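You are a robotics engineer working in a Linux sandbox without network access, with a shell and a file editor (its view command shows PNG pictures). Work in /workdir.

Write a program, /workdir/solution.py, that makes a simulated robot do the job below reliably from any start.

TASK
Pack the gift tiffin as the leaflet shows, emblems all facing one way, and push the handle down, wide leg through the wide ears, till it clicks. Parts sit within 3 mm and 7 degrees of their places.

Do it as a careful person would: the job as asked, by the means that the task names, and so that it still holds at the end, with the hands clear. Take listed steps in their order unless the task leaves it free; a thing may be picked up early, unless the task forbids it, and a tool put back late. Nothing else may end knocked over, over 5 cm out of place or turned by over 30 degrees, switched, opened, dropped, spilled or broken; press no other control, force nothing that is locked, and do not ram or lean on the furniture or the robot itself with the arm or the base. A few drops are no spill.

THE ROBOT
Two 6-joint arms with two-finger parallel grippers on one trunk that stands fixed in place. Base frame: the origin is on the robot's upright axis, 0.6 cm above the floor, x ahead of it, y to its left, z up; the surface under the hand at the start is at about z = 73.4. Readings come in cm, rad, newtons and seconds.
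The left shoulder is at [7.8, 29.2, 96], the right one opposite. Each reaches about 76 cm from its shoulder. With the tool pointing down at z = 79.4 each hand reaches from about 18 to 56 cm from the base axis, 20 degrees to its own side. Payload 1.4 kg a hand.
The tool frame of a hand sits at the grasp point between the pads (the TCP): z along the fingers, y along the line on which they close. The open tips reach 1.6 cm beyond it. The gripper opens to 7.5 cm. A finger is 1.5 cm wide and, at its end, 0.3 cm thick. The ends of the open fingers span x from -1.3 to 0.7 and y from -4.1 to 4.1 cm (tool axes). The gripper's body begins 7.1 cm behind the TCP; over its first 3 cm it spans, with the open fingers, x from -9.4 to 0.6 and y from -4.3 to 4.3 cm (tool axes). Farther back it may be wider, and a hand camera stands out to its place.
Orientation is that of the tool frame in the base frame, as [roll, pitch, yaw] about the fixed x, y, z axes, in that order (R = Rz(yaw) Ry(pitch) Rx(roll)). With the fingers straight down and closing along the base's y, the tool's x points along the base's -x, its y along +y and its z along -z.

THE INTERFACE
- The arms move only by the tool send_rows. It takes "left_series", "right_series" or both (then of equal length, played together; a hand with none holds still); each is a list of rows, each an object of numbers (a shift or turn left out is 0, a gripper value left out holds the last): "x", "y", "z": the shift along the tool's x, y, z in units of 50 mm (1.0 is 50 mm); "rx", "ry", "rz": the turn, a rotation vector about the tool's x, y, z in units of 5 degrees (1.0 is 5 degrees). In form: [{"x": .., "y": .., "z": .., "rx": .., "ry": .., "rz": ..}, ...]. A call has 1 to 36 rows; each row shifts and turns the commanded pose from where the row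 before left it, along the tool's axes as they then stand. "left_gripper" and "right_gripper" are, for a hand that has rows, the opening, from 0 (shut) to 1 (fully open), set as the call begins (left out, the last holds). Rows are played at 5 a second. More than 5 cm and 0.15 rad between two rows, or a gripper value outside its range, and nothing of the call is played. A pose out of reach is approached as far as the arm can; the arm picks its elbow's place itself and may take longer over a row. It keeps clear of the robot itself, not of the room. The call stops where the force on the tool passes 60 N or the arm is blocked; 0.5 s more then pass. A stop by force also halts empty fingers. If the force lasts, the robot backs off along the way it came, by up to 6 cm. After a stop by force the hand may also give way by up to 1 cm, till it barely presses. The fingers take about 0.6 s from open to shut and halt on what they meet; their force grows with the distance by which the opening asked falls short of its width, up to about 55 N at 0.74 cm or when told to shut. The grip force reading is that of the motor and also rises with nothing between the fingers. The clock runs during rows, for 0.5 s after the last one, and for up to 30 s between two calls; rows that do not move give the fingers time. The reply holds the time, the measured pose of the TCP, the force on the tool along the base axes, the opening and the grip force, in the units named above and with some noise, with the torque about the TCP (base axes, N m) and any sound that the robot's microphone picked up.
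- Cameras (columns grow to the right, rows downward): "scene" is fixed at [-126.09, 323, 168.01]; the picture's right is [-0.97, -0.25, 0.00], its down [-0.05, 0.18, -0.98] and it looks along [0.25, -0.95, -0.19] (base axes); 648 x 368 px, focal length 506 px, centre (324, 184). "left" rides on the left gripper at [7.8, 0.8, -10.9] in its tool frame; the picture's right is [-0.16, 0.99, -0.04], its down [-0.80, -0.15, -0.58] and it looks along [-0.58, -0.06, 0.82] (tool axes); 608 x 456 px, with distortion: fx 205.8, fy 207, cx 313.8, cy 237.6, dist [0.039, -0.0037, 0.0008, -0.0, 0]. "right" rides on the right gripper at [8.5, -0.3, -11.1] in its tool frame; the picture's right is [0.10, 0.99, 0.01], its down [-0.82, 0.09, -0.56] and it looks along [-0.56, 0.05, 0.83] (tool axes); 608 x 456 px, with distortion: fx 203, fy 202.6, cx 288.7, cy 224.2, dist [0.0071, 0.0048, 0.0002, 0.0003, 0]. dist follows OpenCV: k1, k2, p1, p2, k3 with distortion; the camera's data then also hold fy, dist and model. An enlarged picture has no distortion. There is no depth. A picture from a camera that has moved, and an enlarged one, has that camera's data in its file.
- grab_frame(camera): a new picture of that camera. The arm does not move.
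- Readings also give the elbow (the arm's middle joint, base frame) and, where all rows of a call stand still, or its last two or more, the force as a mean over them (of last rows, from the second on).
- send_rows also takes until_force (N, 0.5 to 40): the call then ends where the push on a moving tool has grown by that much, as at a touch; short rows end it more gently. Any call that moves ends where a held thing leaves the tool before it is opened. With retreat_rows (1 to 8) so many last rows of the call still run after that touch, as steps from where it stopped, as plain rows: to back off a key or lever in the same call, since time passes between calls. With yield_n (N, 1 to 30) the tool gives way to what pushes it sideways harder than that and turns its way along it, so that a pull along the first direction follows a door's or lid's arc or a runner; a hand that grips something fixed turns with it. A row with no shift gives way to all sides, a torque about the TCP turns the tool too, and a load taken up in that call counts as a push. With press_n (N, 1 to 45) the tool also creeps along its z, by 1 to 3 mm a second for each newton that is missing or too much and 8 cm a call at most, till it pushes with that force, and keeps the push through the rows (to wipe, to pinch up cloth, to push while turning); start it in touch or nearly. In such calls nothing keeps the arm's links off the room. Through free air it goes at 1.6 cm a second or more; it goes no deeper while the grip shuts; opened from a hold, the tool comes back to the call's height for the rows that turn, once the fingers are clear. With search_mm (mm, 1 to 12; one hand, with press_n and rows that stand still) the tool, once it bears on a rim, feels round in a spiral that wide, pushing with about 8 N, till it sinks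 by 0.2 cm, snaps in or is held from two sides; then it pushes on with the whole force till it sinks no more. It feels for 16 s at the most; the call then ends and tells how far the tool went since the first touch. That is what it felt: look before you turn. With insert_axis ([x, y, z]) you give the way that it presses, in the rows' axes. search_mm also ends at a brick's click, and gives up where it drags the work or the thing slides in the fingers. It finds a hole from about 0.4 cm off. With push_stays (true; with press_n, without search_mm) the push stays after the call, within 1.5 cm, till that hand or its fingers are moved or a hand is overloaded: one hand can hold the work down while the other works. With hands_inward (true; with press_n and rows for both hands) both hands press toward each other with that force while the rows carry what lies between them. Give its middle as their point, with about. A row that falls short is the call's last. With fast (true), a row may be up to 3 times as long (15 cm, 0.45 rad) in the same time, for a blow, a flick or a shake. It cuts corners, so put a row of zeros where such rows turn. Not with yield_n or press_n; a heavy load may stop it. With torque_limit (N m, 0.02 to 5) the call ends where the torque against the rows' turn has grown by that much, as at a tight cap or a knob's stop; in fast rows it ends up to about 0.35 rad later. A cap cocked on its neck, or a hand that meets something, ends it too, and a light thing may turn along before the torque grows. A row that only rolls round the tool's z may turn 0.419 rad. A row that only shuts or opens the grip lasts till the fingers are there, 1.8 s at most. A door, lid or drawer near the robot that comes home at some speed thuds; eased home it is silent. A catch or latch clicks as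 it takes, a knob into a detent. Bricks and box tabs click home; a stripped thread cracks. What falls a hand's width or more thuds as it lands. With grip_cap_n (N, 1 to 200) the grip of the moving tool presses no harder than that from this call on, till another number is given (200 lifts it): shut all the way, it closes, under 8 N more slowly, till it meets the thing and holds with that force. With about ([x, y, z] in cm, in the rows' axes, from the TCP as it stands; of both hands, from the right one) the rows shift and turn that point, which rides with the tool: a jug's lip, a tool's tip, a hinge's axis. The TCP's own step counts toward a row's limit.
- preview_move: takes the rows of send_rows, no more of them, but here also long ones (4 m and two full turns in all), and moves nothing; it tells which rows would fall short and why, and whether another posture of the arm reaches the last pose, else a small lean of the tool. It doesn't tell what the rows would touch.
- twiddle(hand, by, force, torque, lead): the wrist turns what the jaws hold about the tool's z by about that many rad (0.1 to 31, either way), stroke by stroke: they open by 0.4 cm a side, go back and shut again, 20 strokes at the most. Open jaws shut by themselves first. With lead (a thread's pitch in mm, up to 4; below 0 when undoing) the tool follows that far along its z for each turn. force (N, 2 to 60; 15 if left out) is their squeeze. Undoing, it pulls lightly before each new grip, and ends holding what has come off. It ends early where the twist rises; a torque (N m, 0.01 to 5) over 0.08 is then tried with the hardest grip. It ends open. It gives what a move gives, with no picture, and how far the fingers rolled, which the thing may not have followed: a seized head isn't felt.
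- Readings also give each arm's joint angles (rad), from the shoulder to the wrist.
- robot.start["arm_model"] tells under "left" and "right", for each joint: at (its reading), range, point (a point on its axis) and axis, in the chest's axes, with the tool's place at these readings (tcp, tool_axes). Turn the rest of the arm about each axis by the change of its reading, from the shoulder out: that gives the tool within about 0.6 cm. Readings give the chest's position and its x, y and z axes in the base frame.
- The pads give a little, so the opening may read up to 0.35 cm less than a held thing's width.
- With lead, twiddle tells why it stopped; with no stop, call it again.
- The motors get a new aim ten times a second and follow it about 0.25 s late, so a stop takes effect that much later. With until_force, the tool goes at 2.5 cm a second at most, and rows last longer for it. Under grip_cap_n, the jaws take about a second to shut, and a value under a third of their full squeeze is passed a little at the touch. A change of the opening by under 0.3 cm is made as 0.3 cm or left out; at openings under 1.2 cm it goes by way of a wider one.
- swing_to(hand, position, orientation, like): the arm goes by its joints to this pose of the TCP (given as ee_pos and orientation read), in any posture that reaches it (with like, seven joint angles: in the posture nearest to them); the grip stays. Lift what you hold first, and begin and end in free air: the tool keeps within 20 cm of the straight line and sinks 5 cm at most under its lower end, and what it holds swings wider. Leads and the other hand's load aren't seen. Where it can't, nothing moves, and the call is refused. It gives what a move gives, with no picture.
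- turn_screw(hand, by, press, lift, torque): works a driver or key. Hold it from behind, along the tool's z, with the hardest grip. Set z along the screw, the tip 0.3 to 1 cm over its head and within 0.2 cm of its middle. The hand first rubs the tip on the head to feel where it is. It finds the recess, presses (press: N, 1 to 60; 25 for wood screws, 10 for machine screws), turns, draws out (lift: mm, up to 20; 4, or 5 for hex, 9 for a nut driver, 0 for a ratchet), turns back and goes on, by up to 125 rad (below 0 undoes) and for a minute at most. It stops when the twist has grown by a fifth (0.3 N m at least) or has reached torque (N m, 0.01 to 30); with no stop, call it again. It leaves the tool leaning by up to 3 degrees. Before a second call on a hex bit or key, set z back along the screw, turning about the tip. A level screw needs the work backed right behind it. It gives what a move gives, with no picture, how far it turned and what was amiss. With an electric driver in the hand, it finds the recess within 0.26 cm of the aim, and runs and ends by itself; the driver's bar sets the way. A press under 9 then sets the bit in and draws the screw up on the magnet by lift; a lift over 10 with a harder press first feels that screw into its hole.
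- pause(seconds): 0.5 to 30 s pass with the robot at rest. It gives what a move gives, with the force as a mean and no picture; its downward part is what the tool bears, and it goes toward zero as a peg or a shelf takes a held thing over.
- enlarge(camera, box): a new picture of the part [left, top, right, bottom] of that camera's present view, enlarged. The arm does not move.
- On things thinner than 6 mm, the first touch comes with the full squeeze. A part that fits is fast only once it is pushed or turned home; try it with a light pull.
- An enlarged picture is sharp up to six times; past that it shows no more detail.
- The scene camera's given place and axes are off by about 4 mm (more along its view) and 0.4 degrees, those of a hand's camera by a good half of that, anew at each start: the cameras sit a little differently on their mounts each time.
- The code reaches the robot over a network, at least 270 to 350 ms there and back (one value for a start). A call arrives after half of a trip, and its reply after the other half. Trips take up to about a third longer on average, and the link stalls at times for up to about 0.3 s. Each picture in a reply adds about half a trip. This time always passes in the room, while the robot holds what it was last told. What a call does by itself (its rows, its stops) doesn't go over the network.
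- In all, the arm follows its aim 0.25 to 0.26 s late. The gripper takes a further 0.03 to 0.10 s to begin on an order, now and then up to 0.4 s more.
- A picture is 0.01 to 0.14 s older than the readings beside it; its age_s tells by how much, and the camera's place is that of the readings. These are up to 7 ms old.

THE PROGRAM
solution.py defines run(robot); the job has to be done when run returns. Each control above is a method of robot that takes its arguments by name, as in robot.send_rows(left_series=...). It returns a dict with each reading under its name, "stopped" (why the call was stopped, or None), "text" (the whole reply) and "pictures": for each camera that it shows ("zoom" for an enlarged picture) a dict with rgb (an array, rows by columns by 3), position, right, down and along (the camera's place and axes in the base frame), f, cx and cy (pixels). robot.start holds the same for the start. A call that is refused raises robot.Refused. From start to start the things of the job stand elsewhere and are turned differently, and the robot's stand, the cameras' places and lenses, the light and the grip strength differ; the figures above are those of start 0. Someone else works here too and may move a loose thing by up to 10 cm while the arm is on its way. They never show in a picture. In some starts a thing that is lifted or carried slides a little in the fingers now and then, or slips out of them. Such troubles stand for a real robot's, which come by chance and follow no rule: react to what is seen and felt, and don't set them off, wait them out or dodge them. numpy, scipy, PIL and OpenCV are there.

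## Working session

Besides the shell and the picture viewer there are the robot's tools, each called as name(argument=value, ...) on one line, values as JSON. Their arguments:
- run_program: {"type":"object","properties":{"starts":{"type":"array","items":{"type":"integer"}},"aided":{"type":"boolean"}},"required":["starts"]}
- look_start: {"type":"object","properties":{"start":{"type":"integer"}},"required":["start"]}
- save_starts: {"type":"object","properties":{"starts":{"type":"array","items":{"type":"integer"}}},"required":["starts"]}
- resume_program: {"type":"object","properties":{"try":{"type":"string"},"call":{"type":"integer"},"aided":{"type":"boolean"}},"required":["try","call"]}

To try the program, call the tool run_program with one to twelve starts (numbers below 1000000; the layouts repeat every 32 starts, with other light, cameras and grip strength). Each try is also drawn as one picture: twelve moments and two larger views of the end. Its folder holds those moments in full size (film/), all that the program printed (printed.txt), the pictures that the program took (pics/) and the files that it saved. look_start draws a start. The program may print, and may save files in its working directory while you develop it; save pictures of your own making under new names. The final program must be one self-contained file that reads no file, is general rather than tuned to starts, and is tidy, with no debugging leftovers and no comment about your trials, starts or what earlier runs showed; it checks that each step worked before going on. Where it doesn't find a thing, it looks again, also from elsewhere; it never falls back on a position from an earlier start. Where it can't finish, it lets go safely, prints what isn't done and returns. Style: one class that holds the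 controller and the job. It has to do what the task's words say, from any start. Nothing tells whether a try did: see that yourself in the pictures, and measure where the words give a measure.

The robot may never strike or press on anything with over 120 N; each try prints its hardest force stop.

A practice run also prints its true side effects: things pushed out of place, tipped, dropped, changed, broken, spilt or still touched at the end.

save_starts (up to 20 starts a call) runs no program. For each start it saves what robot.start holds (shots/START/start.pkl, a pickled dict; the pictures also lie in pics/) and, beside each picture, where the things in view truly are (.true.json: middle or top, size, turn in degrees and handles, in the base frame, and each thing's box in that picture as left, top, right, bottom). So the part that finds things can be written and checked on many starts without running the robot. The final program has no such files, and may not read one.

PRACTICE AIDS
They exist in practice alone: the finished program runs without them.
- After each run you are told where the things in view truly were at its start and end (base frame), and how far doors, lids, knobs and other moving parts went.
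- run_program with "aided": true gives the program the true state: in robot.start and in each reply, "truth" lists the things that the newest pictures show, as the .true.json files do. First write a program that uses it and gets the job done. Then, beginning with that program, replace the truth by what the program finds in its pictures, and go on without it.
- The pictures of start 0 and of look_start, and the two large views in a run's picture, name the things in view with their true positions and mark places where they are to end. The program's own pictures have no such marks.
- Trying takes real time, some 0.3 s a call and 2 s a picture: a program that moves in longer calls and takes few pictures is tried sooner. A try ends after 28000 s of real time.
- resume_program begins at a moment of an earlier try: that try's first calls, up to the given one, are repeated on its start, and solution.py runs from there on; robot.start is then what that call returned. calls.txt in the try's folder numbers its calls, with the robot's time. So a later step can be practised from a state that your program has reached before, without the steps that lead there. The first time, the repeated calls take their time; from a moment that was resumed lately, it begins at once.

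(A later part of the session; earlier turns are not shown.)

run_program(starts=[44,45,46,47,49,51,53,54,55,56,59,62], aided=true)

```text
start 44: the program ran to its end; ended at 833 s after 397 calls; force stops 0; side effects: none; picture: runs/036_start44/film.png
truly, at the start (base frame, cm): deep tiffin tin middle [46.6, 20.2, 78.0], turned -179.0 degrees; choco cookie tub middle [29.5, 21.9, 75.7], turned 61.0 degrees; choco cookie tub middle [37.1, -19.0, 75.7], turned -58.0 degrees; yellow tiffin tin middle [32.4, 63.9, 76.6], turned 79.0 degrees; cheese cookie tub middle [37.9, 8.6, 75.7], turned -53.0 degrees; red tiffin tin middle [22.8, 44.2, 76.6], turned 162.0 degrees; jam cookie tub middle [30.0, 10.4, 75.7], turned 159.0 degrees; tiffin lid middle [40.2, 37.1, 75.7], turned 7.0 degrees; tiffin handle middle [52.9, -0.3, 83.4], turned -58.0 degrees; handle stand middle [52.7, -0.4, 76.2], turned -58.0 degrees
truly, at the end (base frame, cm): deep tiffin tin middle [33.8, -4.0, 78.0], turned 9.0 degrees; choco cookie tub middle [33.8, -4.1, 76.2], turned 57.0 degrees; choco cookie tub middle [33.9, -4.0, 79.3], turned -31.0 degrees; yellow tiffin tin middle [33.7, -4.0, 83.6], turned 9.0 degrees; cheese cookie tub middle [33.8, -4.1, 83.5], turned -77.0 degrees; red tiffin tin middle [33.8, -4.1, 87.9], turned 8.0 degrees; jam cookie tub middle [33.8, -4.0, 87.8], turned 145.0 degrees; tiffin lid middle [33.8, -4.1, 91.3], turned -57.0 degrees; tiffin handle middle [33.8, -4.0, 87.9], turned 9.0 degrees; leaflet middle [57.8, 66.8, 86.5], turned -87.0 degrees
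The tiffin is packed.

start 45: the program ran to its end; ended at 812 s after 412 calls; force stops 0; side effects: none; picture: runs/036_start45/film.png
truly, at the start (base frame, cm): deep tiffin tin middle [40.1, 30.0, 78.4], turned 24.0 degrees; choco cookie tub middle [51.8, 9.8, 76.3], turned 180.0 degrees; choco cookie tub middle [52.4, 18.1, 76.3], turned 157.0 degrees; yellow tiffin tin middle [36.7, 59.9, 77.1], turned 89.0 degrees; cheese cookie tub middle [30.2, -5.2, 76.3], turned 132.0 degrees; red tiffin tin middle [32.0, 17.0, 77.1], turned -99.0 degrees; jam cookie tub middle [41.8, 3.0, 76.3], turned -140.0 degrees; tiffin lid middle [26.6, 47.6, 76.2], turned 24.0 degrees; tiffin handle middle [61.3, -1.5, 83.8], turned -101.0 degrees; handle stand middle [61.6, -1.6, 76.7], turned -101.0 degrees; leaflet middle [63.3, 52.1, 88.1], turned -94.0 degrees
truly, at the end (base frame, cm): deep tiffin tin middle [40.4, 35.4, 78.4], turned -27.0 degrees; choco cookie tub middle [40.4, 35.3, 79.8], turned -156.0 degrees; choco cookie tub middle [40.4, 35.4, 76.7], turned -157.0 degrees; yellow tiffin tin middle [40.4, 35.4, 84.0], turned -27.0 degrees; cheese cookie tub middle [40.4, 35.4, 83.9], turned -154.0 degrees; red tiffin tin middle [40.3, 35.4, 88.1], turned -27.0 degrees; jam cookie tub middle [40.3, 35.5, 88.0], turned -97.0 degrees; tiffin lid middle [40.3, 35.4, 91.4], turned -43.0 degrees; tiffin handle middle [40.4, 35.4, 88.2], turned -27.0 degrees; leaflet middle [63.3, 52.1, 88.1], turned -94.0 degrees
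Trouble: the cheese tub is not where it was
The tiffin is packed.

start 46: the program ran to its end; ended at 847 s after 410 calls; force stops 0; side effects: none; picture: runs/036_start46/film.png
truly, at the start (base frame, cm): deep tiffin tin middle [38.2, 32.5, 77.5], turned 22.0 degrees; choco cookie tub middle [21.4, 16.0, 75.3], turned 13.0 degrees; choco cookie tub middle [35.5, 13.8, 75.3], turned 67.0 degrees; yellow tiffin tin middle [22.0, 72.6, 76.2], turned 178.0 degrees; cheese cookie tub middle [24.5, 30.8, 75.3], turned -102.0 degrees; red tiffin tin middle [16.6, 56.3, 76.2], turned 170.0 degrees; jam cookie tub middle [37.2, -6.8, 75.3], turned 45.0 degrees; tiffin lid middle [36.7, 51.5, 75.2], turned -91.0 degrees; tiffin handle middle [62.2, 14.0, 83.0], turned -126.0 degrees
truly, at the end (base frame, cm): deep tiffin tin middle [30.3, 3.6, 77.5], turned -168.0 degrees; choco cookie tub middle [30.3, 3.7, 78.9], turned -35.0 degrees; choco cookie tub middle [30.4, 3.5, 75.8], turned 9.0 degrees; yellow tiffin tin middle [30.2, 3.6, 83.2], turned -168.0 degrees; cheese cookie tub middle [30.3, 3.5, 83.1], turned 120.0 degrees; red tiffin tin middle [30.3, 3.6, 87.5], turned -168.0 degrees; jam cookie tub middle [30.3, 3.5, 87.4], turned 64.0 degrees; tiffin lid middle [30.4, 3.5, 90.8], turned -177.0 degrees; tiffin handle middle [30.3, 3.6, 87.5], turned -168.0 degrees; leaflet middle [59.7, 62.7, 86.0], turned -72.0 degrees
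The tiffin is packed.

start 47: the program ran to its end; ended at 732 s after 368 calls; force stops 0; side effects: none; picture: runs/036_start47/film.png
truly, at the start (base frame, cm): deep tiffin tin middle [48.7, 40.5, 77.1], turned -167.0 degrees; choco cookie tub middle [51.4, 18.0, 74.9], turned -59.0 degrees; choco cookie tub middle [40.8, -3.2, 74.9], turned -147.0 degrees; yellow tiffin tin middle [27.1, 48.2, 75.7], turned -54.0 degrees; cheese cookie tub middle [65.9, 21.4, 74.9], turned 167.0 degrees; red tiffin tin middle [35.4, 25.2, 75.7], turned 105.0 degrees; jam cookie tub middle [37.8, 4.9, 74.9], turned -173.0 degrees; tiffin lid middle [41.6, 65.2, 74.8], turned 75.0 degrees; tiffin handle middle [53.6, 0.7, 82.4], turned -98.0 degrees; handle stand middle [53.9, 0.6, 75.4], turned -98.0 degrees
truly, at the end (base frame, cm): deep tiffin tin middle [42.9, 38.6, 77.1], turned -106.0 degrees; choco cookie tub middle [42.9, 38.6, 78.4], turned -24.0 degrees; choco cookie tub middle [43.0, 38.7, 75.4], turned -73.0 degrees; yellow tiffin tin middle [42.9, 38.5, 82.6], turned -107.0 degrees; cheese cookie tub middle [42.8, 38.6, 82.5], turned -179.0 degrees; red tiffin tin middle [42.9, 38.5, 86.8], turned -107.0 degrees; jam cookie tub middle [42.9, 38.4, 86.7], turned -111.0 degrees; tiffin lid middle [42.9, 38.5, 90.1], turned 49.0 degrees; tiffin handle middle [42.9, 38.6, 86.8], turned -106.0 degrees
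The tiffin is packed.

start 49: the program ran to its end; ended at 989 s after 461 calls; force stops 0; side effects: none; picture: runs/036_start49/film.png
truly, at the start (base frame, cm): deep tiffin tin middle [25.6, 23.4, 76.9], turned 55.0 degrees; choco cookie tub middle [55.3, 18.6, 74.6], turned -173.0 degrees; choco cookie tub middle [40.8, 20.0, 74.6], turned -19.0 degrees; yellow tiffin tin middle [42.8, 54.5, 75.5], turned 96.0 degrees; cheese cookie tub middle [43.8, -10.3, 74.6], turned -58.0 degrees; red tiffin tin middle [24.4, 49.4, 75.5], turned -97.0 degrees; jam cookie tub middle [29.2, -2.6, 74.6], turned -157.0 degrees; tiffin lid middle [40.1, 32.5, 74.6], turned 1.0 degrees; tiffin handle middle [53.3, -3.4, 82.4], turned -82.0 degrees; handle stand middle [53.6, -3.3, 75.1], turned -82.0 degrees
truly, at the end (base frame, cm): deep tiffin tin middle [31.7, 10.3, 76.9], turned -32.0 degrees; choco cookie tub middle [31.6, 10.3, 75.1], turned 167.0 degrees; choco cookie tub middle [31.7, 10.3, 78.3], turned -42.0 degrees; yellow tiffin tin middle [31.6, 10.2, 82.6], turned -32.0 degrees; cheese cookie tub middle [31.7, 10.3, 82.5], turned -26.0 degrees; red tiffin tin middle [31.5, 10.2, 86.8], turned -32.0 degrees; jam cookie tub middle [31.6, 10.2, 86.7], turned -145.0 degrees; tiffin lid middle [31.5, 10.3, 90.2], turned -38.0 degrees; tiffin handle middle [31.7, 10.3, 86.9], turned -32.0 degrees; leaflet middle [63.5, 55.0, 87.0], turned -83.0 degrees
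Trouble: the left hand stopped: stopped in row 7 (left hand): the held thing left the tool; the commanded pose is now the measured one
Trouble: the red tin is not where it was
The tiffin is packed.

start 51: the program ran to its end; ended at 819 s after 406 calls; force stops 0; side effects: none; picture: runs/036_start51/film.png
truly, at the start (base frame, cm): deep tiffin tin middle [36.8, -1.6, 78.1], turned 77.0 degrees; choco cookie tub middle [46.4, -12.9, 76.0], turned 100.0 degrees; choco cookie tub middle [26.7, -16.2, 76.0], turned 93.0 degrees; yellow tiffin tin middle [51.1, 14.5, 76.8], turned 171.0 degrees; cheese cookie tub middle [28.2, -4.4, 76.0], turned -21.0 degrees; red tiffin tin middle [47.0, 30.3, 76.8], turned 78.0 degrees; jam cookie tub middle [25.5, -30.0, 76.0], turned -170.0 degrees; tiffin lid middle [33.3, 12.8, 75.9], turned 76.0 degrees; tiffin handle middle [45.1, -31.2, 83.4], turned -86.0 degrees; handle stand middle [45.3, -31.1, 76.5], turned -86.0 degrees
truly, at the end (base frame, cm): deep tiffin tin middle [35.6, -11.5, 78.1], turned 5.0 degrees; choco cookie tub middle [35.8, -11.6, 76.5], turned 116.0 degrees; choco cookie tub middle [35.6, -11.6, 79.5], turned 97.0 degrees; yellow tiffin tin middle [35.6, -11.6, 83.6], turned 5.0 degrees; cheese cookie tub middle [35.8, -11.6, 83.5], turned -15.0 degrees; red tiffin tin middle [35.6, -11.6, 87.7], turned 5.0 degrees; jam cookie tub middle [35.8, -11.6, 87.6], turned -44.0 degrees; tiffin lid middle [35.6, -11.7, 90.9], turned 52.0 degrees; tiffin handle middle [35.6, -11.5, 87.7], turned 5.0 degrees; handle stand middle [45.5, -31.2, 76.5], turned -86.0 degrees
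Trouble: the second choco tub is not where it was
The tiffin is packed.

start 53: the program ran to its end; ended at 769 s after 368 calls; force stops 0; side effects: none; picture: runs/036_start53/film.png
truly, at the start (base frame, cm): deep tiffin tin middle [38.3, 5.1, 78.3], turned 96.0 degrees; choco cookie tub middle [49.6, 3.3, 76.1], turned -164.0 degrees; choco cookie tub middle [29.1, 23.0, 76.1], turned -132.0 degrees; yellow tiffin tin middle [45.9, 36.0, 77.0], turned 50.0 degrees; cheese cookie tub middle [59.6, 13.8, 76.1], turned 136.0 degrees; red tiffin tin middle [33.1, 58.0, 77.0], turned 124.0 degrees; jam cookie tub middle [49.6, -20.6, 76.1], turned -13.0 degrees; tiffin lid middle [30.1, 38.6, 76.1], turned 79.0 degrees; tiffin handle middle [64.2, -5.7, 83.7], turned -83.0 degrees
truly, at the end (base frame, cm): deep tiffin tin middle [36.8, 6.3, 78.3], turned -9.0 degrees; choco cookie tub middle [36.7, 6.3, 79.7], turned -178.0 degrees; choco cookie tub middle [36.8, 6.4, 76.6], turned -117.0 degrees; yellow tiffin tin middle [36.7, 6.3, 83.8], turned -9.0 degrees; cheese cookie tub middle [36.7, 6.3, 83.7], turned 115.0 degrees; red tiffin tin middle [36.7, 6.2, 88.0], turned -10.0 degrees; jam cookie tub middle [36.7, 6.3, 87.9], turned 27.0 degrees; tiffin lid middle [36.7, 6.3, 91.3], turned -24.0 degrees; tiffin handle middle [36.8, 6.3, 88.0], turned -10.0 degrees; leaflet middle [67.3, 44.6, 87.6], turned -81.0 degrees
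The tiffin is packed.

start 54: the program ran to its end; ended at 694 s after 340 calls; force stops 0; side effects: none; picture: runs/036_start54/film.png
truly, at the start (base frame, cm): deep tiffin tin middle [45.3, 23.2, 77.2], turned 178.0 degrees; choco cookie tub middle [28.9, 23.0, 74.9], turned 32.0 degrees; choco cookie tub middle [57.6, 14.8, 74.9], turned 143.0 degrees; yellow tiffin tin middle [41.0, 40.3, 75.8], turned -83.0 degrees; cheese cookie tub middle [28.6, 35.3, 74.9], turned -161.0 degrees; red tiffin tin middle [30.0, 58.7, 75.8], turned -12.0 degrees; jam cookie tub middle [47.6, 6.5, 74.9], turned 76.0 degrees; tiffin lid middle [44.6, 57.6, 74.9], turned -10.0 degrees; tiffin handle middle [46.5, -8.7, 82.8], turned -110.0 degrees; handle stand middle [46.8, -8.8, 75.4], turned -110.0 degrees
truly, at the end (base frame, cm): deep tiffin tin middle [41.1, 23.9, 77.2], turned -63.0 degrees; choco cookie tub middle [41.2, 23.8, 78.6], turned 77.0 degrees; choco cookie tub middle [41.2, 23.8, 75.4], turned 151.0 degrees; yellow tiffin tin middle [41.0, 23.8, 83.0], turned -63.0 degrees; cheese cookie tub middle [41.1, 23.8, 82.9], turned 125.0 degrees; red tiffin tin middle [40.9, 23.8, 87.3], turned -63.0 degrees; jam cookie tub middle [40.9, 23.8, 87.2], turned 82.0 degrees; tiffin lid middle [40.8, 23.8, 90.8], turned -55.0 degrees; tiffin handle middle [41.1, 23.9, 87.4], turned -64.0 degrees
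The tiffin is packed.

start 55: the program ran to its end; ended at 309 s after 138 calls; force stops 0; side effects: none; picture: runs/036_start55/film.png
truly, at the start (base frame, cm): deep tiffin tin middle [48.1, 10.6, 77.5], turned 17.0 degrees; choco cookie tub middle [64.2, 12.1, 75.1], turned -177.0 degrees; choco cookie tub middle [33.4, -19.8, 75.1], turned -93.0 degrees; yellow tiffin tin middle [50.4, 28.9, 76.0], turned 95.0 degrees; cheese cookie tub middle [44.8, 1.5, 75.1], turned -170.0 degrees; red tiffin tin middle [42.4, 39.6, 76.0], turned -5.0 degrees; jam cookie tub middle [47.1, -22.1, 75.1], turned -70.0 degrees; tiffin lid middle [41.1, 51.5, 75.1], turned 69.0 degrees; tiffin handle middle [59.3, -19.9, 83.1], turned -102.0 degrees; handle stand middle [59.6, -19.9, 75.6], turned -102.0 degrees
truly, at the end (base frame, cm): deep tiffin tin middle [30.5, -4.1, 77.5], turned -81.0 degrees; choco cookie tub middle [30.5, -3.7, 75.6], turned 163.0 degrees; yellow tiffin tin middle [50.4, 28.9, 76.0], turned 95.0 degrees; cheese cookie tub middle [44.8, 1.5, 75.1], turned -170.0 degrees; red tiffin tin middle [42.4, 39.6, 76.0], turned -5.0 degrees; jam cookie tub middle [47.1, -22.1, 75.1], turned -70.0 degrees; tiffin lid middle [41.1, 51.5, 75.1], turned 69.0 degrees; tiffin handle middle [59.3, -19.9, 83.1], turned -102.0 degrees; handle stand middle [59.6, -19.9, 75.6], turned -102.0 degrees
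Trouble: the deep tin is not where it was
Trouble: no hand gets at the tub in the deep tin
Trouble: no hand gets at the tub in the deep tin
Trouble: no hand gets at the tub in the deep tin
Trouble: no hand gets at the tub in the deep tin
Trouble: no hand gets at the tub in the deep tin
Trouble: no hand gets at the tub in the deep tin
Trouble: no hand gets at the tub in the deep tin
Trouble: no hand gets at the tub in the deep tin

start 56: the program ran to its end; ended at 772 s after 358 calls; force stops 0; side effects: none; picture: runs/036_start56/film.png
truly, at the start (base frame, cm): deep tiffin tin middle [60.5, 12.8, 77.9], turned 164.0 degrees; choco cookie tub middle [26.8, 14.9, 75.7], turned 100.0 degrees; choco cookie tub middle [52.3, 34.2, 75.7], turned 18.0 degrees; yellow tiffin tin middle [22.4, 69.1, 76.5], turned -14.0 degrees; cheese cookie tub middle [43.2, -13.7, 75.7], turned 170.0 degrees; red tiffin tin middle [31.3, 37.7, 76.5], turned 26.0 degrees; jam cookie tub middle [39.2, 5.8, 75.7], turned 174.0 degrees; tiffin lid middle [42.3, 22.3, 75.6], turned -72.0 degrees; tiffin handle middle [58.2, -2.0, 83.2], turned -64.0 degrees; handle stand middle [58.5, -1.9, 76.2], turned -64.0 degrees
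truly, at the end (base frame, cm): deep tiffin tin middle [38.1, -4.9, 77.9], turned -107.0 degrees; choco cookie tub middle [38.2, -4.7, 76.2], turned 81.0 degrees; choco cookie tub middle [38.1, -4.8, 79.2], turned -32.0 degrees; yellow tiffin tin middle [38.1, -4.9, 83.4], turned -107.0 degrees; cheese cookie tub middle [38.2, -4.9, 83.3], turned -120.0 degrees; red tiffin tin middle [38.1, -4.9, 87.6], turned -106.0 degrees; jam cookie tub middle [38.1, -5.0, 87.5], turned -147.0 degrees; tiffin lid middle [38.1, -5.0, 90.8], turned -102.0 degrees; tiffin handle middle [38.1, -4.9, 87.6], turned -106.0 degrees; leaflet middle [63.5, 55.0, 87.6], turned -81.0 degrees
The tiffin is packed.

start 59: the program ran to its end; ended at 375 s after 154 calls; force stops 0; side effects: none; picture: runs/036_start59/film.png
truly, at the start (base frame, cm): deep tiffin tin middle [42.6, 11.4, 77.4], turned 175.0 degrees; choco cookie tub middle [32.9, -25.2, 75.3], turned -24.0 degrees; choco cookie tub middle [50.0, -36.4, 75.3], turned -136.0 degrees; yellow tiffin tin middle [68.3, 15.5, 76.1], turned -7.0 degrees; cheese cookie tub middle [64.8, -11.2, 75.3], turned -130.0 degrees; red tiffin tin middle [49.8, 25.1, 76.1], turned 3.0 degrees; jam cookie tub middle [48.9, -27.1, 75.3], turned -79.0 degrees; tiffin lid middle [45.4, -9.5, 75.2], turned -103.0 degrees; tiffin handle middle [63.4, -29.2, 82.8], turned -155.0 degrees; handle stand middle [63.5, -29.4, 75.7], turned -155.0 degrees
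truly, at the end (base frame, cm): deep tiffin tin middle [39.5, 0.4, 77.4], turned -110.0 degrees; choco cookie tub middle [41.0, 0.7, 75.7], turned -12.0 degrees; choco cookie tub middle [50.0, -36.4, 75.3], turned -136.0 degrees; yellow tiffin tin middle [68.3, 15.5, 76.1], turned -7.0 degrees; cheese cookie tub middle [64.8, -11.2, 75.3], turned -130.0 degrees; red tiffin tin middle [49.8, 25.1, 76.1], turned 3.0 degrees; jam cookie tub middle [48.9, -27.1, 75.3], turned -79.0 degrees; tiffin lid middle [45.4, -9.5, 75.2], turned -103.0 degrees; tiffin handle middle [63.4, -29.2, 82.8], turned -155.0 degrees; handle stand middle [63.5, -29.4, 75.7], turned -155.0 degrees
Trouble: the deep tin is not where it was
Trouble: the deep tin is not where it was
Trouble: the first choco tub is not where it was
Trouble: the deep tin is not where it was
Trouble: the second choco tub is not where it was
Trouble: the left hand bears on something
Trouble: the second choco tub is not where it was
Trouble: the deep tin is not where it was
Trouble: the deep tin is not where it was

start 62: the program ran to its end; ended at 804 s after 370 calls; force stops 0; side effects: none; picture: runs/036_start62/film.png
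truly, at the start (base frame, cm): deep tiffin tin middle [36.9, 11.7, 78.4], turned -21.0 degrees; choco cookie tub middle [32.0, -10.4, 76.1], turned 65.0 degrees; choco cookie tub middle [49.1, -3.5, 76.1], turned -33.0 degrees; yellow tiffin tin middle [37.7, 29.5, 77.0], turned -162.0 degrees; cheese cookie tub middle [34.6, -1.3, 76.1], turned -69.0 degrees; red tiffin tin middle [59.1, 23.1, 77.0], turned -169.0 degrees; jam cookie tub middle [39.7, -13.1, 76.1], turned 177.0 degrees; tiffin lid middle [42.4, 47.3, 76.0], turned 90.0 degrees; tiffin handle middle [56.5, -19.7, 84.1], turned -86.0 degrees; handle stand middle [56.8, -19.7, 76.6], turned -86.0 degrees
truly, at the end (base frame, cm): deep tiffin tin middle [36.0, 13.2, 78.4], turned -63.0 degrees; choco cookie tub middle [35.9, 13.1, 76.6], turned 89.0 degrees; choco cookie tub middle [36.0, 13.1, 79.8], turned -8.0 degrees; yellow tiffin tin middle [35.9, 13.1, 84.2], turned -64.0 degrees; cheese cookie tub middle [35.9, 13.0, 84.1], turned -55.0 degrees; red tiffin tin middle [35.8, 13.1, 88.7], turned -64.0 degrees; jam cookie tub middle [35.9, 13.1, 88.6], turned -149.0 degrees; tiffin lid middle [35.8, 13.2, 92.1], turned 44.0 degrees; tiffin handle middle [36.0, 13.2, 88.7], turned -63.0 degrees
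The tiffin is packed.
```

```bash
cd /workdir && grep -v "  \. \|settled" runs/036_start59/trace.txt | awk '$1>=30' | sed -E 's/ +/ /g; s/choco //; s/ s[01]\.[0-9]+ t7[0-9.]+//' | cut -c1-150 | head -90
```

```text
 30 54 NOT r cheese tub sup 0.49 sh 0.72
 31 54 FOUND dee[42 9]174/39 fir[33 -27] sec[49 -39] yel[68 13]-7/8 che[64 -13] red[49 23]3/46 jam[48 -29] lid[45 -12] han[63 -32]-155/102 calls 31 mf
 31 54 SITE [40.00 0.00 73.32] y-101.4 l0.0 model [-0.034 -0.676] [4 -13 3 47 -37 -153 0 3 4 1 0 0 12 -13 -7 0 -0 -0 -2 -12 -1] [13 -9 -5 10 55 11 0 -
 31 54 PICK deep tin right cost 2.0 tilt 20 to [40.00 0.00 73.32] y-101.4 l0.0
 32 74 went r [41.3 4.7 85.9] q [0.75 0.87 -0.44 0.92 -0.32 0.83] miss [-0.1 -0.2 -0.3 -0.6 -0.1 -0.6]
 33 74 NOT r deep tin sup 0.07 sh 1.00 lead 6
 33 74 RAISE in look the deep tin is not where it was 
 33 74 RECOVER
 34 77 SEARCH
 37 89 went l [32.2 18.3 98.0] q [-0.26 0.24 -0.01 1.43 0.00 -0.61] miss [-0.1 0.1 0.1 0.5 0.3 0.4]
 37 89 SEARCH
 39 89 see l deep tin sup 0.81 sh 0.92 lead 16 #1 [42.08 9.03 73.35] y174.4 l0.2 mf 77/15 ERR[-0.50 -2.37 -0.43] dyaw -0.6
 40 96 went l [41.6 8.0 87.5] q [-0.54 0.47 0.04 0.74 0.04 0.14] miss [0.2 0.1 -0.2 0.2 -0.2 -0.6]
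 41 96 see l deep tin sup 0.85 sh 1.00 lead 20 #1 [42.45 8.99 73.06] y174.4 l0.1 mf 78/16 ERR[-0.14 -2.40 -0.69] dyaw -0.6
 41 96 SITE [41.00 3.00 73.08] y-76.7 l0.0 model [-0.027 -0.915] [3 -10 5 38 -36 -156 0 3 5 1 0 0 12 -13 -5 0 -0 -0 -3 -11 -1] [13 -9 -5 10 53 11 0 -1
 41 96 PICK deep tin right cost 2.5 tilt 20 to [41.00 3.00 73.08] y-76.7 l0.0
 43 122 went r [40.4 5.1 85.7] q [0.78 0.89 -0.49 1.02 -0.37 1.11] miss [-0.1 -0.1 -0.1 -0.3 -0.0 -0.3]
 44 122 NOT r deep tin sup 0.10 sh 0.58 lead 5
 44 122 RAISE in look the deep tin is not where it was 
 44 122 RECOVER
 45 124 SEARCH
 48 136 went l [32.3 18.3 98.0] q [-0.26 0.24 -0.01 1.43 0.00 -0.61] miss [0.1 0.2 -0.0 0.4 0.2 0.5]
 48 136 SEARCH
 50 136 see l deep tin sup 0.81 sh 0.92 lead 14 #1 [42.33 9.03 73.03] y174.7 l0.2 mf 86/17 ERR[-0.25 -2.37 -0.72] dyaw -0.3
 51 143 went l [40.5 7.9 92.5] q [-0.54 0.48 -0.18 1.06 0.13 -0.38] miss [0.3 0.1 -0.1 0.1 -0.6 -0.5]
 52 143 see l deep tin sup 0.85 sh 1.00 lead 24 #1 [42.63 9.04 73.03] y174.6 l0.1 mf 89/18 ERR[0.03 -2.36 -0.71] dyaw -0.4
 52 143 SITE [40.00 -1.00 73.03] y-102.4 l0.0 model [-0.024 -0.973] [3 -10 2 38 -36 -158 0 3 5 1 0 -0 12 -13 -4 0 -0 -0 -3 -10 -1] [12 -9 -5 10 51 10 
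 52 143 PICK deep tin left cost 2.2 tilt 20 to [40.00 -1.00 73.03] y-102.4 l0.0
 53 158 went l [44.7 12.9 85.7] q [-0.39 0.44 0.17 0.56 -0.04 0.37] miss [0.2 -0.1 0.0 -0.5 -0.5 -0.6]
 54 158 see l deep tin sup 0.85 sh 0.96 lead 25 #1 [42.63 9.05 72.98] y174.7 l0.1 mf 91/19 ERR[0.04 -2.34 -0.75] dyaw -0.3
 56 161 see l deep tin sup 0.89 sh 0.92 lead 26 #1 [42.62 9.03 72.95] y174.7 l0.2 mf 92/20 ERR[0.03 -2.37 -0.77] dyaw -0.3
 63 174 load deep tin sup 0.96 sh 0.73 lead 20 [42.45 8.92 78.95] y172.5 l1.1 moved [0.01 -0.12 -0.12 1.49 -0.34 1.52] w0.42 ERR[0.10 -2.53 -0.68] dya
 63 174 PUT_DOWN
 64 182 went l [36.3 1.4 85.5] q [-0.80 0.59 -0.07 1.05 0.39 -1.50] miss [0.5 0.3 -0.0 0.6 -0.5 0.8]
 65 182 load deep tin sup 0.93 sh 0.74 lead 15 [39.53 -1.25 79.10] y-103.2 l0.8 moved [-0.00 -0.00 -0.00 -0.00 -0.00 0.00] w0.42 ERR[0.17 -2.31 -0.53]
 69 191 LET_GO
 72 195 see l deep tin sup 0.90 sh 0.92 lead 19 #9 [39.99 -0.96 73.14] y-102.7 l0.1 mf 102/21 ERR[0.19 -2.26 -0.59] dyaw 0.3
 72 195 PICK first tub right cost 1.8 tilt 14 to [39.99 -0.96 73.57] y-102.7 l0.0
 74 207 went r [32.6 -28.0 83.0] q [0.01 0.18 0.75 0.40 -0.06 0.02] miss [0.1 -0.1 0.0 -0.3 -0.1 0.1]
 75 207 NOT r first tub sup 0.14 sh 0.67
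 75 207 RAISE in look the first tub is not where it was 
 75 207 RECOVER
 76 209 SEARCH
 78 209 see r first tub sup 0.98 sh 0.97 #10 [30.93 -22.89 73.80] y0.9 l0.0 mf 109/22 ERR[-1.97 2.31 0.02]
 78 209 PICK first tub right cost 1.8 tilt 14 to [40.57 -1.58 74.34] y-102.6 l0.0
 79 214 went r [30.6 -23.1 83.7] q [0.17 0.09 0.75 0.50 0.09 -0.33] miss [-0.2 0.1 0.1 0.3 0.4 0.6]
 80 214 see r first tub sup 0.97 sh 1.00 #10 [30.66 -21.84 73.75] y-1.7 l0.1 mf 119/23 ERR[-2.24 3.36 -0.03]
 82 217 see r first tub sup 0.97 sh 1.00 #10 [30.48 -21.85 73.73] y-1.6 l0.0 mf 119/24 ERR[-2.42 3.35 -0.05]
 89 230 load first tub sup 0.99 sh 0.78 [30.63 -21.75 79.77] y-1.4 l0.0 moved [-0.00 0.00 -0.00 -0.00 -0.00 -0.00] w5.18 ERR[-2.37 3.35 -0.01]
 89 230 STACK
 90 234 went r [38.9 -3.2 89.0] q [0.60 0.53 -0.09 0.83 0.02 -0.05] miss [0.1 -0.5 -0.1 -0.6 -0.1 -0.8]
 91 234 load first tub sup 0.94 sh 0.78 [39.07 -2.50 85.32] y7.2 l0.6 moved [0.00 -0.00 0.00 -0.00 -0.00 -0.00] w5.18 ERR[-2.73 3.49 -0.07] tilt 1
 91 234 NOT r deep tin sup 0.10 sh 0.69 lead 0
 91 234 RAISE in look the deep tin is not where it was 
 91 234 RECOVER
 93 238 SEARCH
 95 238 see r deep tin sup 0.73 sh 0.82 lead 0 #11 [36.85 4.92 73.77] y75.0 l0.0 mf 120/25 ERR[-2.95 3.61 0.04] dyaw 178.0
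 95 238 STACK
 96 244 went r [36.6 4.6 88.9] q [0.77 0.68 -0.31 0.91 0.01 -0.03] miss [0.2 -0.5 -0.1 -0.6 0.0 -0.7]
 97 244 load first tub sup 0.91 sh 0.78 [36.72 5.45 85.16] y15.7 l0.5 moved [-0.00 -0.00 -0.00 0.00 -0.00 0.00] w5.18 ERR[-2.78 3.44 0.28]
 97 244 see r deep tin sup 0.77 sh 0.74 lead 0 #11 [37.20 5.04 73.77] y74.8 l0.1 mf 129/26 ERR[-2.60 3.74 0.05] dyaw 177.8
 100 249 load first tub sup 0.99 sh 0.78 [37.08 5.01 83.10] y14.7 l0.4 moved [-0.00 0.00 0.00 0.00 0.00 -0.00] w5.18 ERR[-2.61 3.62 0.22] tilt 1
 100 249 see r deep tin sup 0.79 sh 0.73 lead 0 #11 [37.33 5.05 73.78] y76.0 l0.1 mf 165/27 ERR[-2.48 3.75 0.05] dyaw 179.0
 106 258 load first tub sup 0.79 sh 0.73 lead 0 [37.33 4.93 76.65] y15.8 l0.5 moved [-0.00 -0.00 0.00 0.00 0.00 0.00] w5.18 ERR[-2.67 3.64 0.17] tilt 
 106 258 see r deep tin sup 0.75 sh 0.82 lead 0 #11 [37.26 5.07 73.80] y75.9 l0.1 mf 166/28 ERR[-2.54 3.77 0.07] dyaw 178.9
 108 261 see r deep tin sup 0.79 sh 0.78 lead 0 #12 [37.20 5.15 73.81] y82.0 l0.0 mf 166/29 ERR[-2.60 3.85 0.08] dyaw -175.0
 111 266 see r deep tin sup 0.79 sh 0.77 lead 0 #12 [37.16 5.23 73.82] y82.1 l0.1 mf 167/30 ERR[-2.64 3.93 0.09] dyaw -174.9
 117 275 see r deep tin sup 0.78 sh 0.79 lead 0 #12 [37.16 5.25 73.84] y82.1 l0.1 mf 168/31 ERR[-2.65 3.95 0.11] dyaw -174.9
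 117 275 LET_GO
 120 282 INSPECT
 121 289 went r [40.0 4.2 89.1] q [0.58 0.90 -0.68 1.32 0.11 1.28] miss [-0.1 -0.0 0.0 0.4 0.8 -0.7]
 122 289 see r deep tin sup 0.75 sh 1.00 lead 0 #13 [37.22 5.11 73.80] y77.2 l0.0 mf 168/32 ERR[-2.59 3.81 0.07] dyaw -179.8
 122 289 SEATED first tub [0.12 0.11 0.00] yaw -77.2 lean 0.0 TRUE[0.1 0.1] dz0.1 y98 t0
 122 289 PICK second tub right cost 1.7 tilt 20 to [37.22 5.11 77.26] y77.2 l0.0
 123 296 went r [48.0 -41.3 83.3] q [-0.34 0.64 -0.01 0.55 -0.05 0.14] miss [-0.0 -0.2 -0.4 -0.4 -0.1 0.1]
 124 296 NOT r second tub sup 0.06 sh 1.00
 124 296 RAISE in look the second tub is not where it was 
 124 296 RECOVER
 125 298 SEARCH
 126 298 INSPECT
 128 310 went r [34.4 6.2 89.1] q [0.95 0.74 -0.38 1.18 -0.06 -1.49] miss [-0.0 -0.1 -0.2 -0.3 0.2 0.3]
 129 310 see r deep tin sup 0.76 sh 1.00 lead 0 #13 [37.19 5.14 73.79] y75.1 l0.1 mf 189/33 ERR[-2.61 3.84 0.05] dyaw 178.1
 132 329 went l [31.9 16.1 98.9] q [-0.26 0.24 -0.01 1.43 0.00 -0.61] miss [-0.3 -0.1 0.1 1.0 1.0 0.5]
 132 329 SEARCH
 134 329 see l second tub sup 0.87 sh 0.62 #14 [39.12 -3.56 73.83] y-0.1 l0.0 mf 190/34 ERR[-0.78 -4.96 -0.35]
 134 329 PICK second tub left cost 1.7 tilt 20 to [37.19 5.14 77.24] y75.1 l0.0
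 135 337 went l [38.8 -3.1 83.2] q [-0.73 0.60 0.05 0.52 -0.07 0.45] miss [-0.5 -0.5 0.0 -0.1 0.5 -0.4]
 136 337 see l second tub sup 0.95 sh 0.43 #14 [39.14 -3.82 73.89] y-0.2 l0.1 mf 197/35 ERR[-0.76 -5.22 -0.30]
 138 340 see l second tub sup 0.74 sh 0.41 #14 [39.17 -3.88 73.90] y-0.1 l0.1 mf 203/36 ERR[-1.23 -5.38 -0.99] tilt 9
 139 342 RAISE in settle the left hand bears on something 
```

```bash
cd /workdir && grep -v "  \. \|settled" runs/036_start55/trace.txt | awk '$1>=105' | sed -E 's/ +/ /g; s/choco //; s/ s[01]\.[0-9]+ t7[0-9.]+//' | cut -c1-150 | head -24
```

```text
 109 240 load first tub sup 0.90 sh 0.76 lead 0 [29.94 -4.31 76.27] y-20.9 l0.3 moved [-0.00 0.00 0.00 -0.00 0.00 -0.00] w5.56 ERR[-0.46 -0.41 0.17]
 109 240 see r deep tin sup 0.93 sh 0.77 lead 0 #11 [30.01 -4.41 73.62] y-80.9 l0.1 mf 63/32 ERR[-0.48 -0.31 0.01] dyaw 0.1
 112 244 see r deep tin sup 0.93 sh 0.74 lead 0 #11 [29.97 -4.34 73.64] y-80.9 l0.1 mf 64/33 ERR[-0.52 -0.25 0.03] dyaw 0.1
 112 244 LET_GO
 115 251 INSPECT
 116 255 went r [30.1 -0.8 89.2] q [0.96 0.66 -0.26 1.19 -0.02 -0.29] miss [0.1 -0.4 0.2 -1.1 -0.3 0.0]
 117 255 see r deep tin sup 0.90 sh 1.00 lead 0 #12 [29.98 -4.48 73.65] y-80.6 l0.0 mf 64/34 ERR[-0.52 -0.38 0.04] dyaw 0.4
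 117 255 UNSEATED first tub [-0.03 0.35 0.00] yaw 80.6 lean 0.0 TRUE[0.0 0.4] dz0.0 y244 t0
 117 255 NUDGE
 117 255 RAISE in nudge no hand gets at the tub in the deep tin 
 117 255 RECOVER
 118 258 INSPECT
 119 261 went r [32.3 -1.0 86.2] q [0.84 0.76 -0.31 1.15 0.01 0.12] miss [-0.1 -0.1 0.1 0.1 0.0 -1.2]
 120 261 see r deep tin sup 0.89 sh 1.00 lead 0 #12 [30.07 -4.47 73.65] y-80.9 l0.0 mf 65/35 ERR[-0.43 -0.38 0.04] dyaw 0.1
 120 261 UNSEATED first tub [0.02 0.42 0.00] yaw 80.9 lean 0.0 TRUE[0.0 0.4] dz0.0 y244 t0
 120 261 NUDGE
 120 261 RAISE in nudge no hand gets at the tub in the deep tin 
 120 261 RECOVER
 121 264 INSPECT
 122 267 went r [30.4 -0.3 86.2] q [0.96 0.70 -0.22 1.10 -0.02 -0.29] miss [0.2 -0.3 0.5 -0.3 -0.8 0.4]
 123 267 see r deep tin sup 0.89 sh 1.00 lead 0 #12 [30.05 -4.38 73.68] y-80.8 l0.1 mf 69/36 ERR[-0.45 -0.28 0.07] dyaw 0.2
 123 267 UNSEATED first tub [0.04 0.40 0.00] yaw 80.8 lean 0.0 TRUE[0.0 0.4] dz0.0 y244 t0
 123 267 NUDGE
 123 267 RAISE in nudge no hand gets at the tub in the deep tin 
```

```bash
cd /workdir && grep -v "  \. \|settled" runs/036_start59/trace.txt | awk '$1<=30' | sed -E 's/ +/ /g; s/choco //; s/ s[01]\.[0-9]+ t7[0-9.]+//' | cut -c1-130; grep -h -m1 "SITE" runs/03[156]*/trace.txt | sed -E 's/.*model //' | head -40
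```

```text
 4 8 went l [32.1 20.4 98.4] q [-0.26 0.24 -0.01 1.43 0.00 -0.61] miss [0.1 -0.2 0.1 -0.5 0.1 -0.4]
 4 8 SEARCH
 6 8 see l first tub sup 0.98 sh 1.00 #0 [58.96 -16.59 73.78] y-0.1 l0.0 mf 1/1 ERR[8.96 19.81 0.02]
 7 8 see l deep tin sup 0.81 sh 0.97 lead 14 #1 [40.03 9.81 73.49] y163.7 l0.0 mf 1/2 ERR[-2.57 -1.59 -0.21] dyaw -11.3
 8 8 see l yellow tin sup 0.88 sh 1.00 lead 23 #2 [49.55 22.38 73.47] y-6.1 l0.0 mf 2/3 ERR[-18.74 6.88 -0.26] dyaw 0.9
 9 8 see l lid sup 0.98 sh 0.96 #3 [39.50 -11.70 73.47] y0.0 l0.1 mf 3/4 ERR[-5.90 -2.20 -0.19]
 10 19 went l [31.5 12.3 101.0] q [-0.52 0.08 0.06 1.17 0.00 -0.61] miss [0.1 -0.1 0.1 -0.3 -0.1 -0.4]
 11 19 see l lid sup 0.62 sh 1.00 #3 [44.21 -10.79 74.05] y8.7 l0.1 mf 21/5 ERR[-1.19 -1.28 0.37]
 12 19 see l deep tin sup 0.88 sh 1.00 lead 24 #1 [41.25 10.37 74.05] y174.0 l0.1 mf 27/6 ERR[-1.35 -1.02 0.33] dyaw -1.0
 13 19 see l first tub sup 0.94 sh 1.00 #0 [63.18 -12.30 74.16] y9.5 l0.1 mf 29/7 ERR[13.18 24.10 0.37]
 13 19 SEARCH
 15 19 see l second tub sup 0.89 sh 1.00 #4 [46.86 -27.81 74.29] y-0.1 l0.1 mf 35/8 ERR[-3.14 8.59 0.49]
 16 19 see l cheese tub sup 0.99 sh 1.00 #5 [30.86 -25.47 74.40] y-0.5 l0.1 mf 37/9 ERR[-33.94 -14.27 0.59]
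 17 19 see l jam tub sup 0.95 sh 1.00 #6 [47.41 -36.55 74.39] y0.1 l0.0 mf 37/10 ERR[-1.49 -9.45 0.58]
 18 19 see l red tin sup 0.88 sh 1.00 lead 8 #7 [66.10 14.19 74.37] y-7.5 l0.1 mf 38/11 ERR[16.31 -10.91 0.57] dyaw -10.5
 19 19 see l handle sup 0.94 sh 1.00 lead 102 #8 [61.05 -30.10 75.24] y-155.5 l2.2 mf 40/12 ERR[-2.47 -0.62 0.34] dyaw -0.5 tilt 2
 20 35 went l [28.6 41.8 98.9] q [0.52 0.24 -0.01 1.43 0.00 0.00] miss [0.0 -0.1 0.1 -0.3 0.1 -0.4]
 21 35 see l yellow tin sup 0.90 sh 1.00 lead 26 #2 [47.50 23.85 74.23] y3.0 l0.3 mf 51/13 ERR[-20.79 8.35 0.43] dyaw 10.0
 22 40 went l [27.7 49.9 100.4] q [0.79 0.08 0.06 1.17 -0.00 0.00] miss [0.3 0.1 0.3 0.2 -0.7 0.4]
 24 48 went r [26.8 -5.7 100.8] q [0.79 0.08 0.06 1.17 -0.00 0.61] miss [0.2 0.1 0.1 -0.0 -0.3 -0.3]
 25 48 see r second tub sup 0.85 sh 1.00 #4 [48.39 -29.30 73.33] y0.4 l0.0 mf 64/14 ERR[-1.61 7.10 -0.48]
 26 48 NOT r cheese tub sup 0.17 sh 1.00
 27 54 went r [40.5 -31.4 104.3] q [0.00 0.00 0.13 1.01 -0.00 -1.22] miss [0.2 -0.1 0.1 -0.2 -0.4 0.4]
 28 54 NOT r first tub sup 0.17 sh 0.87
 29 54 NOT r jam tub sup 0.10 sh 0.88
 30 54 NOT r cheese tub sup 0.49 sh 0.72
[-0.016 0.186] [-5 -18 -10 -85 -0 24 0 0 1 0 -0 0 -10 -0 -2 -0 0 -0 -2 -1 0] [-9 8 0 0 20 51 0 1 0 0 -0 -0 10 0 1 -0 -0 0 -0 1 1]
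[-0.009 0.187] [-3 -7 -8 -18 27 -26 0 2 3 1 0 0 -2 -1 0 0 0 -0 0 -8 -0] [-0 -8 -1 -19 -13 44 0 -0 0 -0 0 0 2 1 -2 -0 -0 -0 1 -1 0]
[0.004 0.480] [-8 -4 -3 1 8 52 0 1 1 0 0 0 -5 1 -1 0 0 -0 1 -5 0] [2 6 5 51 -21 32 0 0 -0 -0 0 -0 5 -1 -2 -0 -0 0 -0 -1 1]
[-0.006 0.139] [-3 -12 -8 15 5 -47 0 1 3 1 0 0 3 -2 0 0 -0 -0 -0 -10 -0] [7 -13 -1 -13 -29 -35 0 -1 -0 0 0 0 -3 2 -1 -0 -0 -0 1 -4 -0]
[0.031 0.867] [0 -12 -7 -21 9 -62 0 0 2 1 0 0 -1 1 -3 -0 -0 -0 -1 -8 -1] [-2 1 1 -9 14 11 0 0 0 -0 -0 -0 1 -1 -3 -0 -0 0 -0 0 0]
[-0.018 0.414] [3 -5 -7 29 13 37 0 2 3 1 0 -0 6 -2 -1 -0 -0 -0 0 -5 1] [5 -6 -2 -35 -16 60 0 -0 -0 -0 -0 0 -6 2 -2 0 -0 0 2 0 1]
[0.006 0.569] [1 -22 -10 -10 -43 -12 0 1 3 1 0 -0 0 2 -3 -0 0 -0 2 -5 -0] [-1 -0 1 5 -35 -4 0 -0 0 0 0 0 -0 -2 -1 0 -0 0 0 -0 -0]
[-0.002 -0.443] [-9 -13 -9 23 2 58 0 1 3 1 0 0 -4 -4 0 0 0 -0 3 -6 0] [4 1 3 60 -17 -19 0 -0 -0 -0 0 0 4 4 3 -0 -0 -0 2 -3 -0]
[-0.013 -0.301] [-3 -12 -5 58 -6 -26 0 2 4 1 0 0 0 1 1 0 -0 -0 -5 -13 0] [3 -5 3 53 -4 9 0 -0 0 0 0 0 -0 -1 2 -0 -0 -0 1 -1 0]
[-0.021 0.736] [3 -5 -6 65 -15 16 0 3 5 1 -0 -0 6 -1 -0 0 -0 -0 -6 -5 0] [6 -12 4 27 -19 -28 0 -1 0 -0 0 -0 -6 1 -5 -0 -0 -0 2 -5 -0]
[-0.025 0.452] [-5 -13 -10 -24 40 -34 0 1 2 1 0 0 -2 -0 2 0 -0 -0 -1 -5 -0] [2 13 6 34 -19 -36 0 1 0 0 0 0 2 0 -5 -0 -0 0 0 0 -0]
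[-0.041 -0.207] [-3 -10 -10 -33 -13 11 0 1 2 1 0 0 -4 3 2 -0 0 -0 -0 -8 0] [-3 4 2 18 -20 -9 0 0 0 0 0 0 4 -3 -0 -0 -0 0 0 0 -0]
[-0.032 0.573] [-0 -5 -10 26 37 50 0 2 4 1 0 -0 3 -1 -1 -0 -0 -0 4 -6 1] [4 -1 0 -17 9 -25 0 -0 0 -0 -0 0 -3 1 -3 0 0 0 -0 -0 -0]
[-0.019 0.510] [-2 -16 -7 0 -24 -17 0 2 3 1 0 0 3 -3 -3 0 0 -0 -1 -5 -0] [6 -3 -1 -18 -13 -32 0 -0 -0 -0 0 0 -3 3 -1 0 -0 0 1 -0 -0]
[0.035 0.089] [-5 -12 -7 55 18 -6 0 3 5 1 0 0 -4 -2 3 0 -0 -0 -1 -12 -0] [0 -18 7 77 14 -22 0 -1 0 0 0 -0 4 2 -4 -0 -0 -0 0 -6 -0]
[0.032 0.394] [2 -15 -2 17 -14 26 0 2 3 1 0 0 3 -4 -1 0 0 -0 -1 -9 0] [2 -14 1 5 -10 -107 0 -1 0 0 0 0 -3 4 -2 -0 0 -0 -2 -2 -1]
[-0.020 0.523] [1 -16 -6 48 44 78 0 1 3 1 0 0 0 -4 -4 0 -0 -0 -4 -7 1] [-0 6 2 23 -18 22 0 0 0 0 0 -0 -0 4 1 -0 0 -0 0 0 0]
[-0.023 1.115] [7 -16 -5 13 -5 -4 0 -0 2 1 0 -0 0 1 -5 0 0 -0 -5 -5 -0] [-7 3 2 -2 25 85 0 0 0 -0 -0 -0 -0 -1 -3 0 -0 0 -0 0 1]
[0.008 -0.206] [-7 -17 -7 56 24 20 0 4 5 1 0 0 1 -2 1 0 0 -0 2 -6 0] [8 -3 3 43 5 -58 0 -0 0 0 0 0 -1 2 1 -0 -0 -0 0 -1 -1]
[-0.029 -0.552] [-7 -8 -7 68 54 44 0 3 5 1 0 0 4 -2 4 0 -0 -0 1 -5 1] [12 -12 1 24 -10 32 0 -1 0 -0 0 -0 -4 2 -0 -0 -0 -0 3 -3 0]
[0.006 0.234] [-6 -12 -10 -4 -11 -45 0 2 4 1 0 -0 -4 -1 -0 0 0 -0 1 -10 -1] [1 -5 4 51 -22 -27 0 -0 0 0 0 0 4 1 -1 -0 -0 -0 -0 -2 -0]
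[-0.017 0.648] [2 -13 -5 53 53 -13 0 3 5 1 0 -0 8 -3 -2 0 -0 -0 4 -6 -0] [9 -3 -0 -16 -38 -51 0 -0 -0 -0 0 0 -8 3 -3 0 0 0 0 -1 -1]
[0.000 0.369] [1 -21 -8 45 60 -30 0 0 4 1 0 0 2 -4 -3 -0 0 -0 8 -1 -1] [1 3 1 17 -29 15 0 0 0 0 0 -0 -2 4 1 0 0 -0 1 -0 0]
[-0.023 -0.148] [2 -13 -10 59 33 -9 0 1 5 1 0 -0 6 -4 -0 0 -0 -0 1 -1 0] [6 -3 -1 -0 -10 -23 0 -0 -0 -0 0 0 -6 4 1 0 0 -0 0 -0 -0]
[0.002 -0.263] [-6 -10 -9 -2 5 50 0 1 3 1 0 -0 1 -3 3 0 -0 -0 -5 -7 1] [7 -17 -1 -2 -25 48 0 -1 -0 0 0 0 -1 3 -1 -0 -0 -0 0 -4 1]
[-0.033 0.190] [-10 -3 -9 -17 3 12 0 3 3 1 0 0 -6 -2 1 0 -0 -0 -2 -14 0] [1 6 7 61 -51 -5 0 0 0 0 0 0 6 2 -2 -0 -0 0 1 -3 0]
[-0.022 0.584] [-9 -11 -5 53 13 -53 0 2 4 1 0 -0 -3 2 -3 0 -0 -0 -2 -9 -0] [6 8 10 103 13 13 0 0 0 -0 0 -0 3 -2 -2 -0 -0 0 3 -5 0]
[0.022 -0.099] [6 -16 -7 26 -23 -13 0 1 3 1 0 0 3 1 1 -0 -0 -0 -2 -4 -0] [-2 -2 0 3 -20 25 0 -0 0 0 0 -0 -3 -1 -1 0 -0 -0 0 -0 0]
[0.038 -0.243] [-11 -10 -9 -20 -2 44 0 3 3 1 0 0 -7 -4 3 0 0 -0 -3 -6 0] [2 -5 5 57 -21 -83 0 -0 0 0 0 0 7 4 -1 -0 0 -0 -1 -3 -1]
[-0.030 0.455] [-3 -14 -7 -0 -20 -47 0 1 3 1 0 0 -1 1 -3 0 -0 -0 3 -9 -0] [2 6 3 36 -24 -41 0 0 0 0 0 0 1 -1 -0 -0 -0 0 0 0 -0]
[-0.034 -0.676] [4 -13 3 47 -37 -153 0 3 4 1 0 0 12 -13 -7 0 -0 -0 -2 -12 -1] [13 -9 -5 10 55 11 0 -1 -0 0 -0 -0 -12 13 11 0 0 -0 0 0 -0]
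[0.035 0.449] [-4 -9 -11 -54 -55 -32 0 3 3 1 0 0 -10 1 2 0 0 -0 -3 -7 -0] [-9 -10 7 70 -21 -2 0 -1 1 0 0 0 10 -1 -5 -0 -0 -0 -3 -4 0]
```

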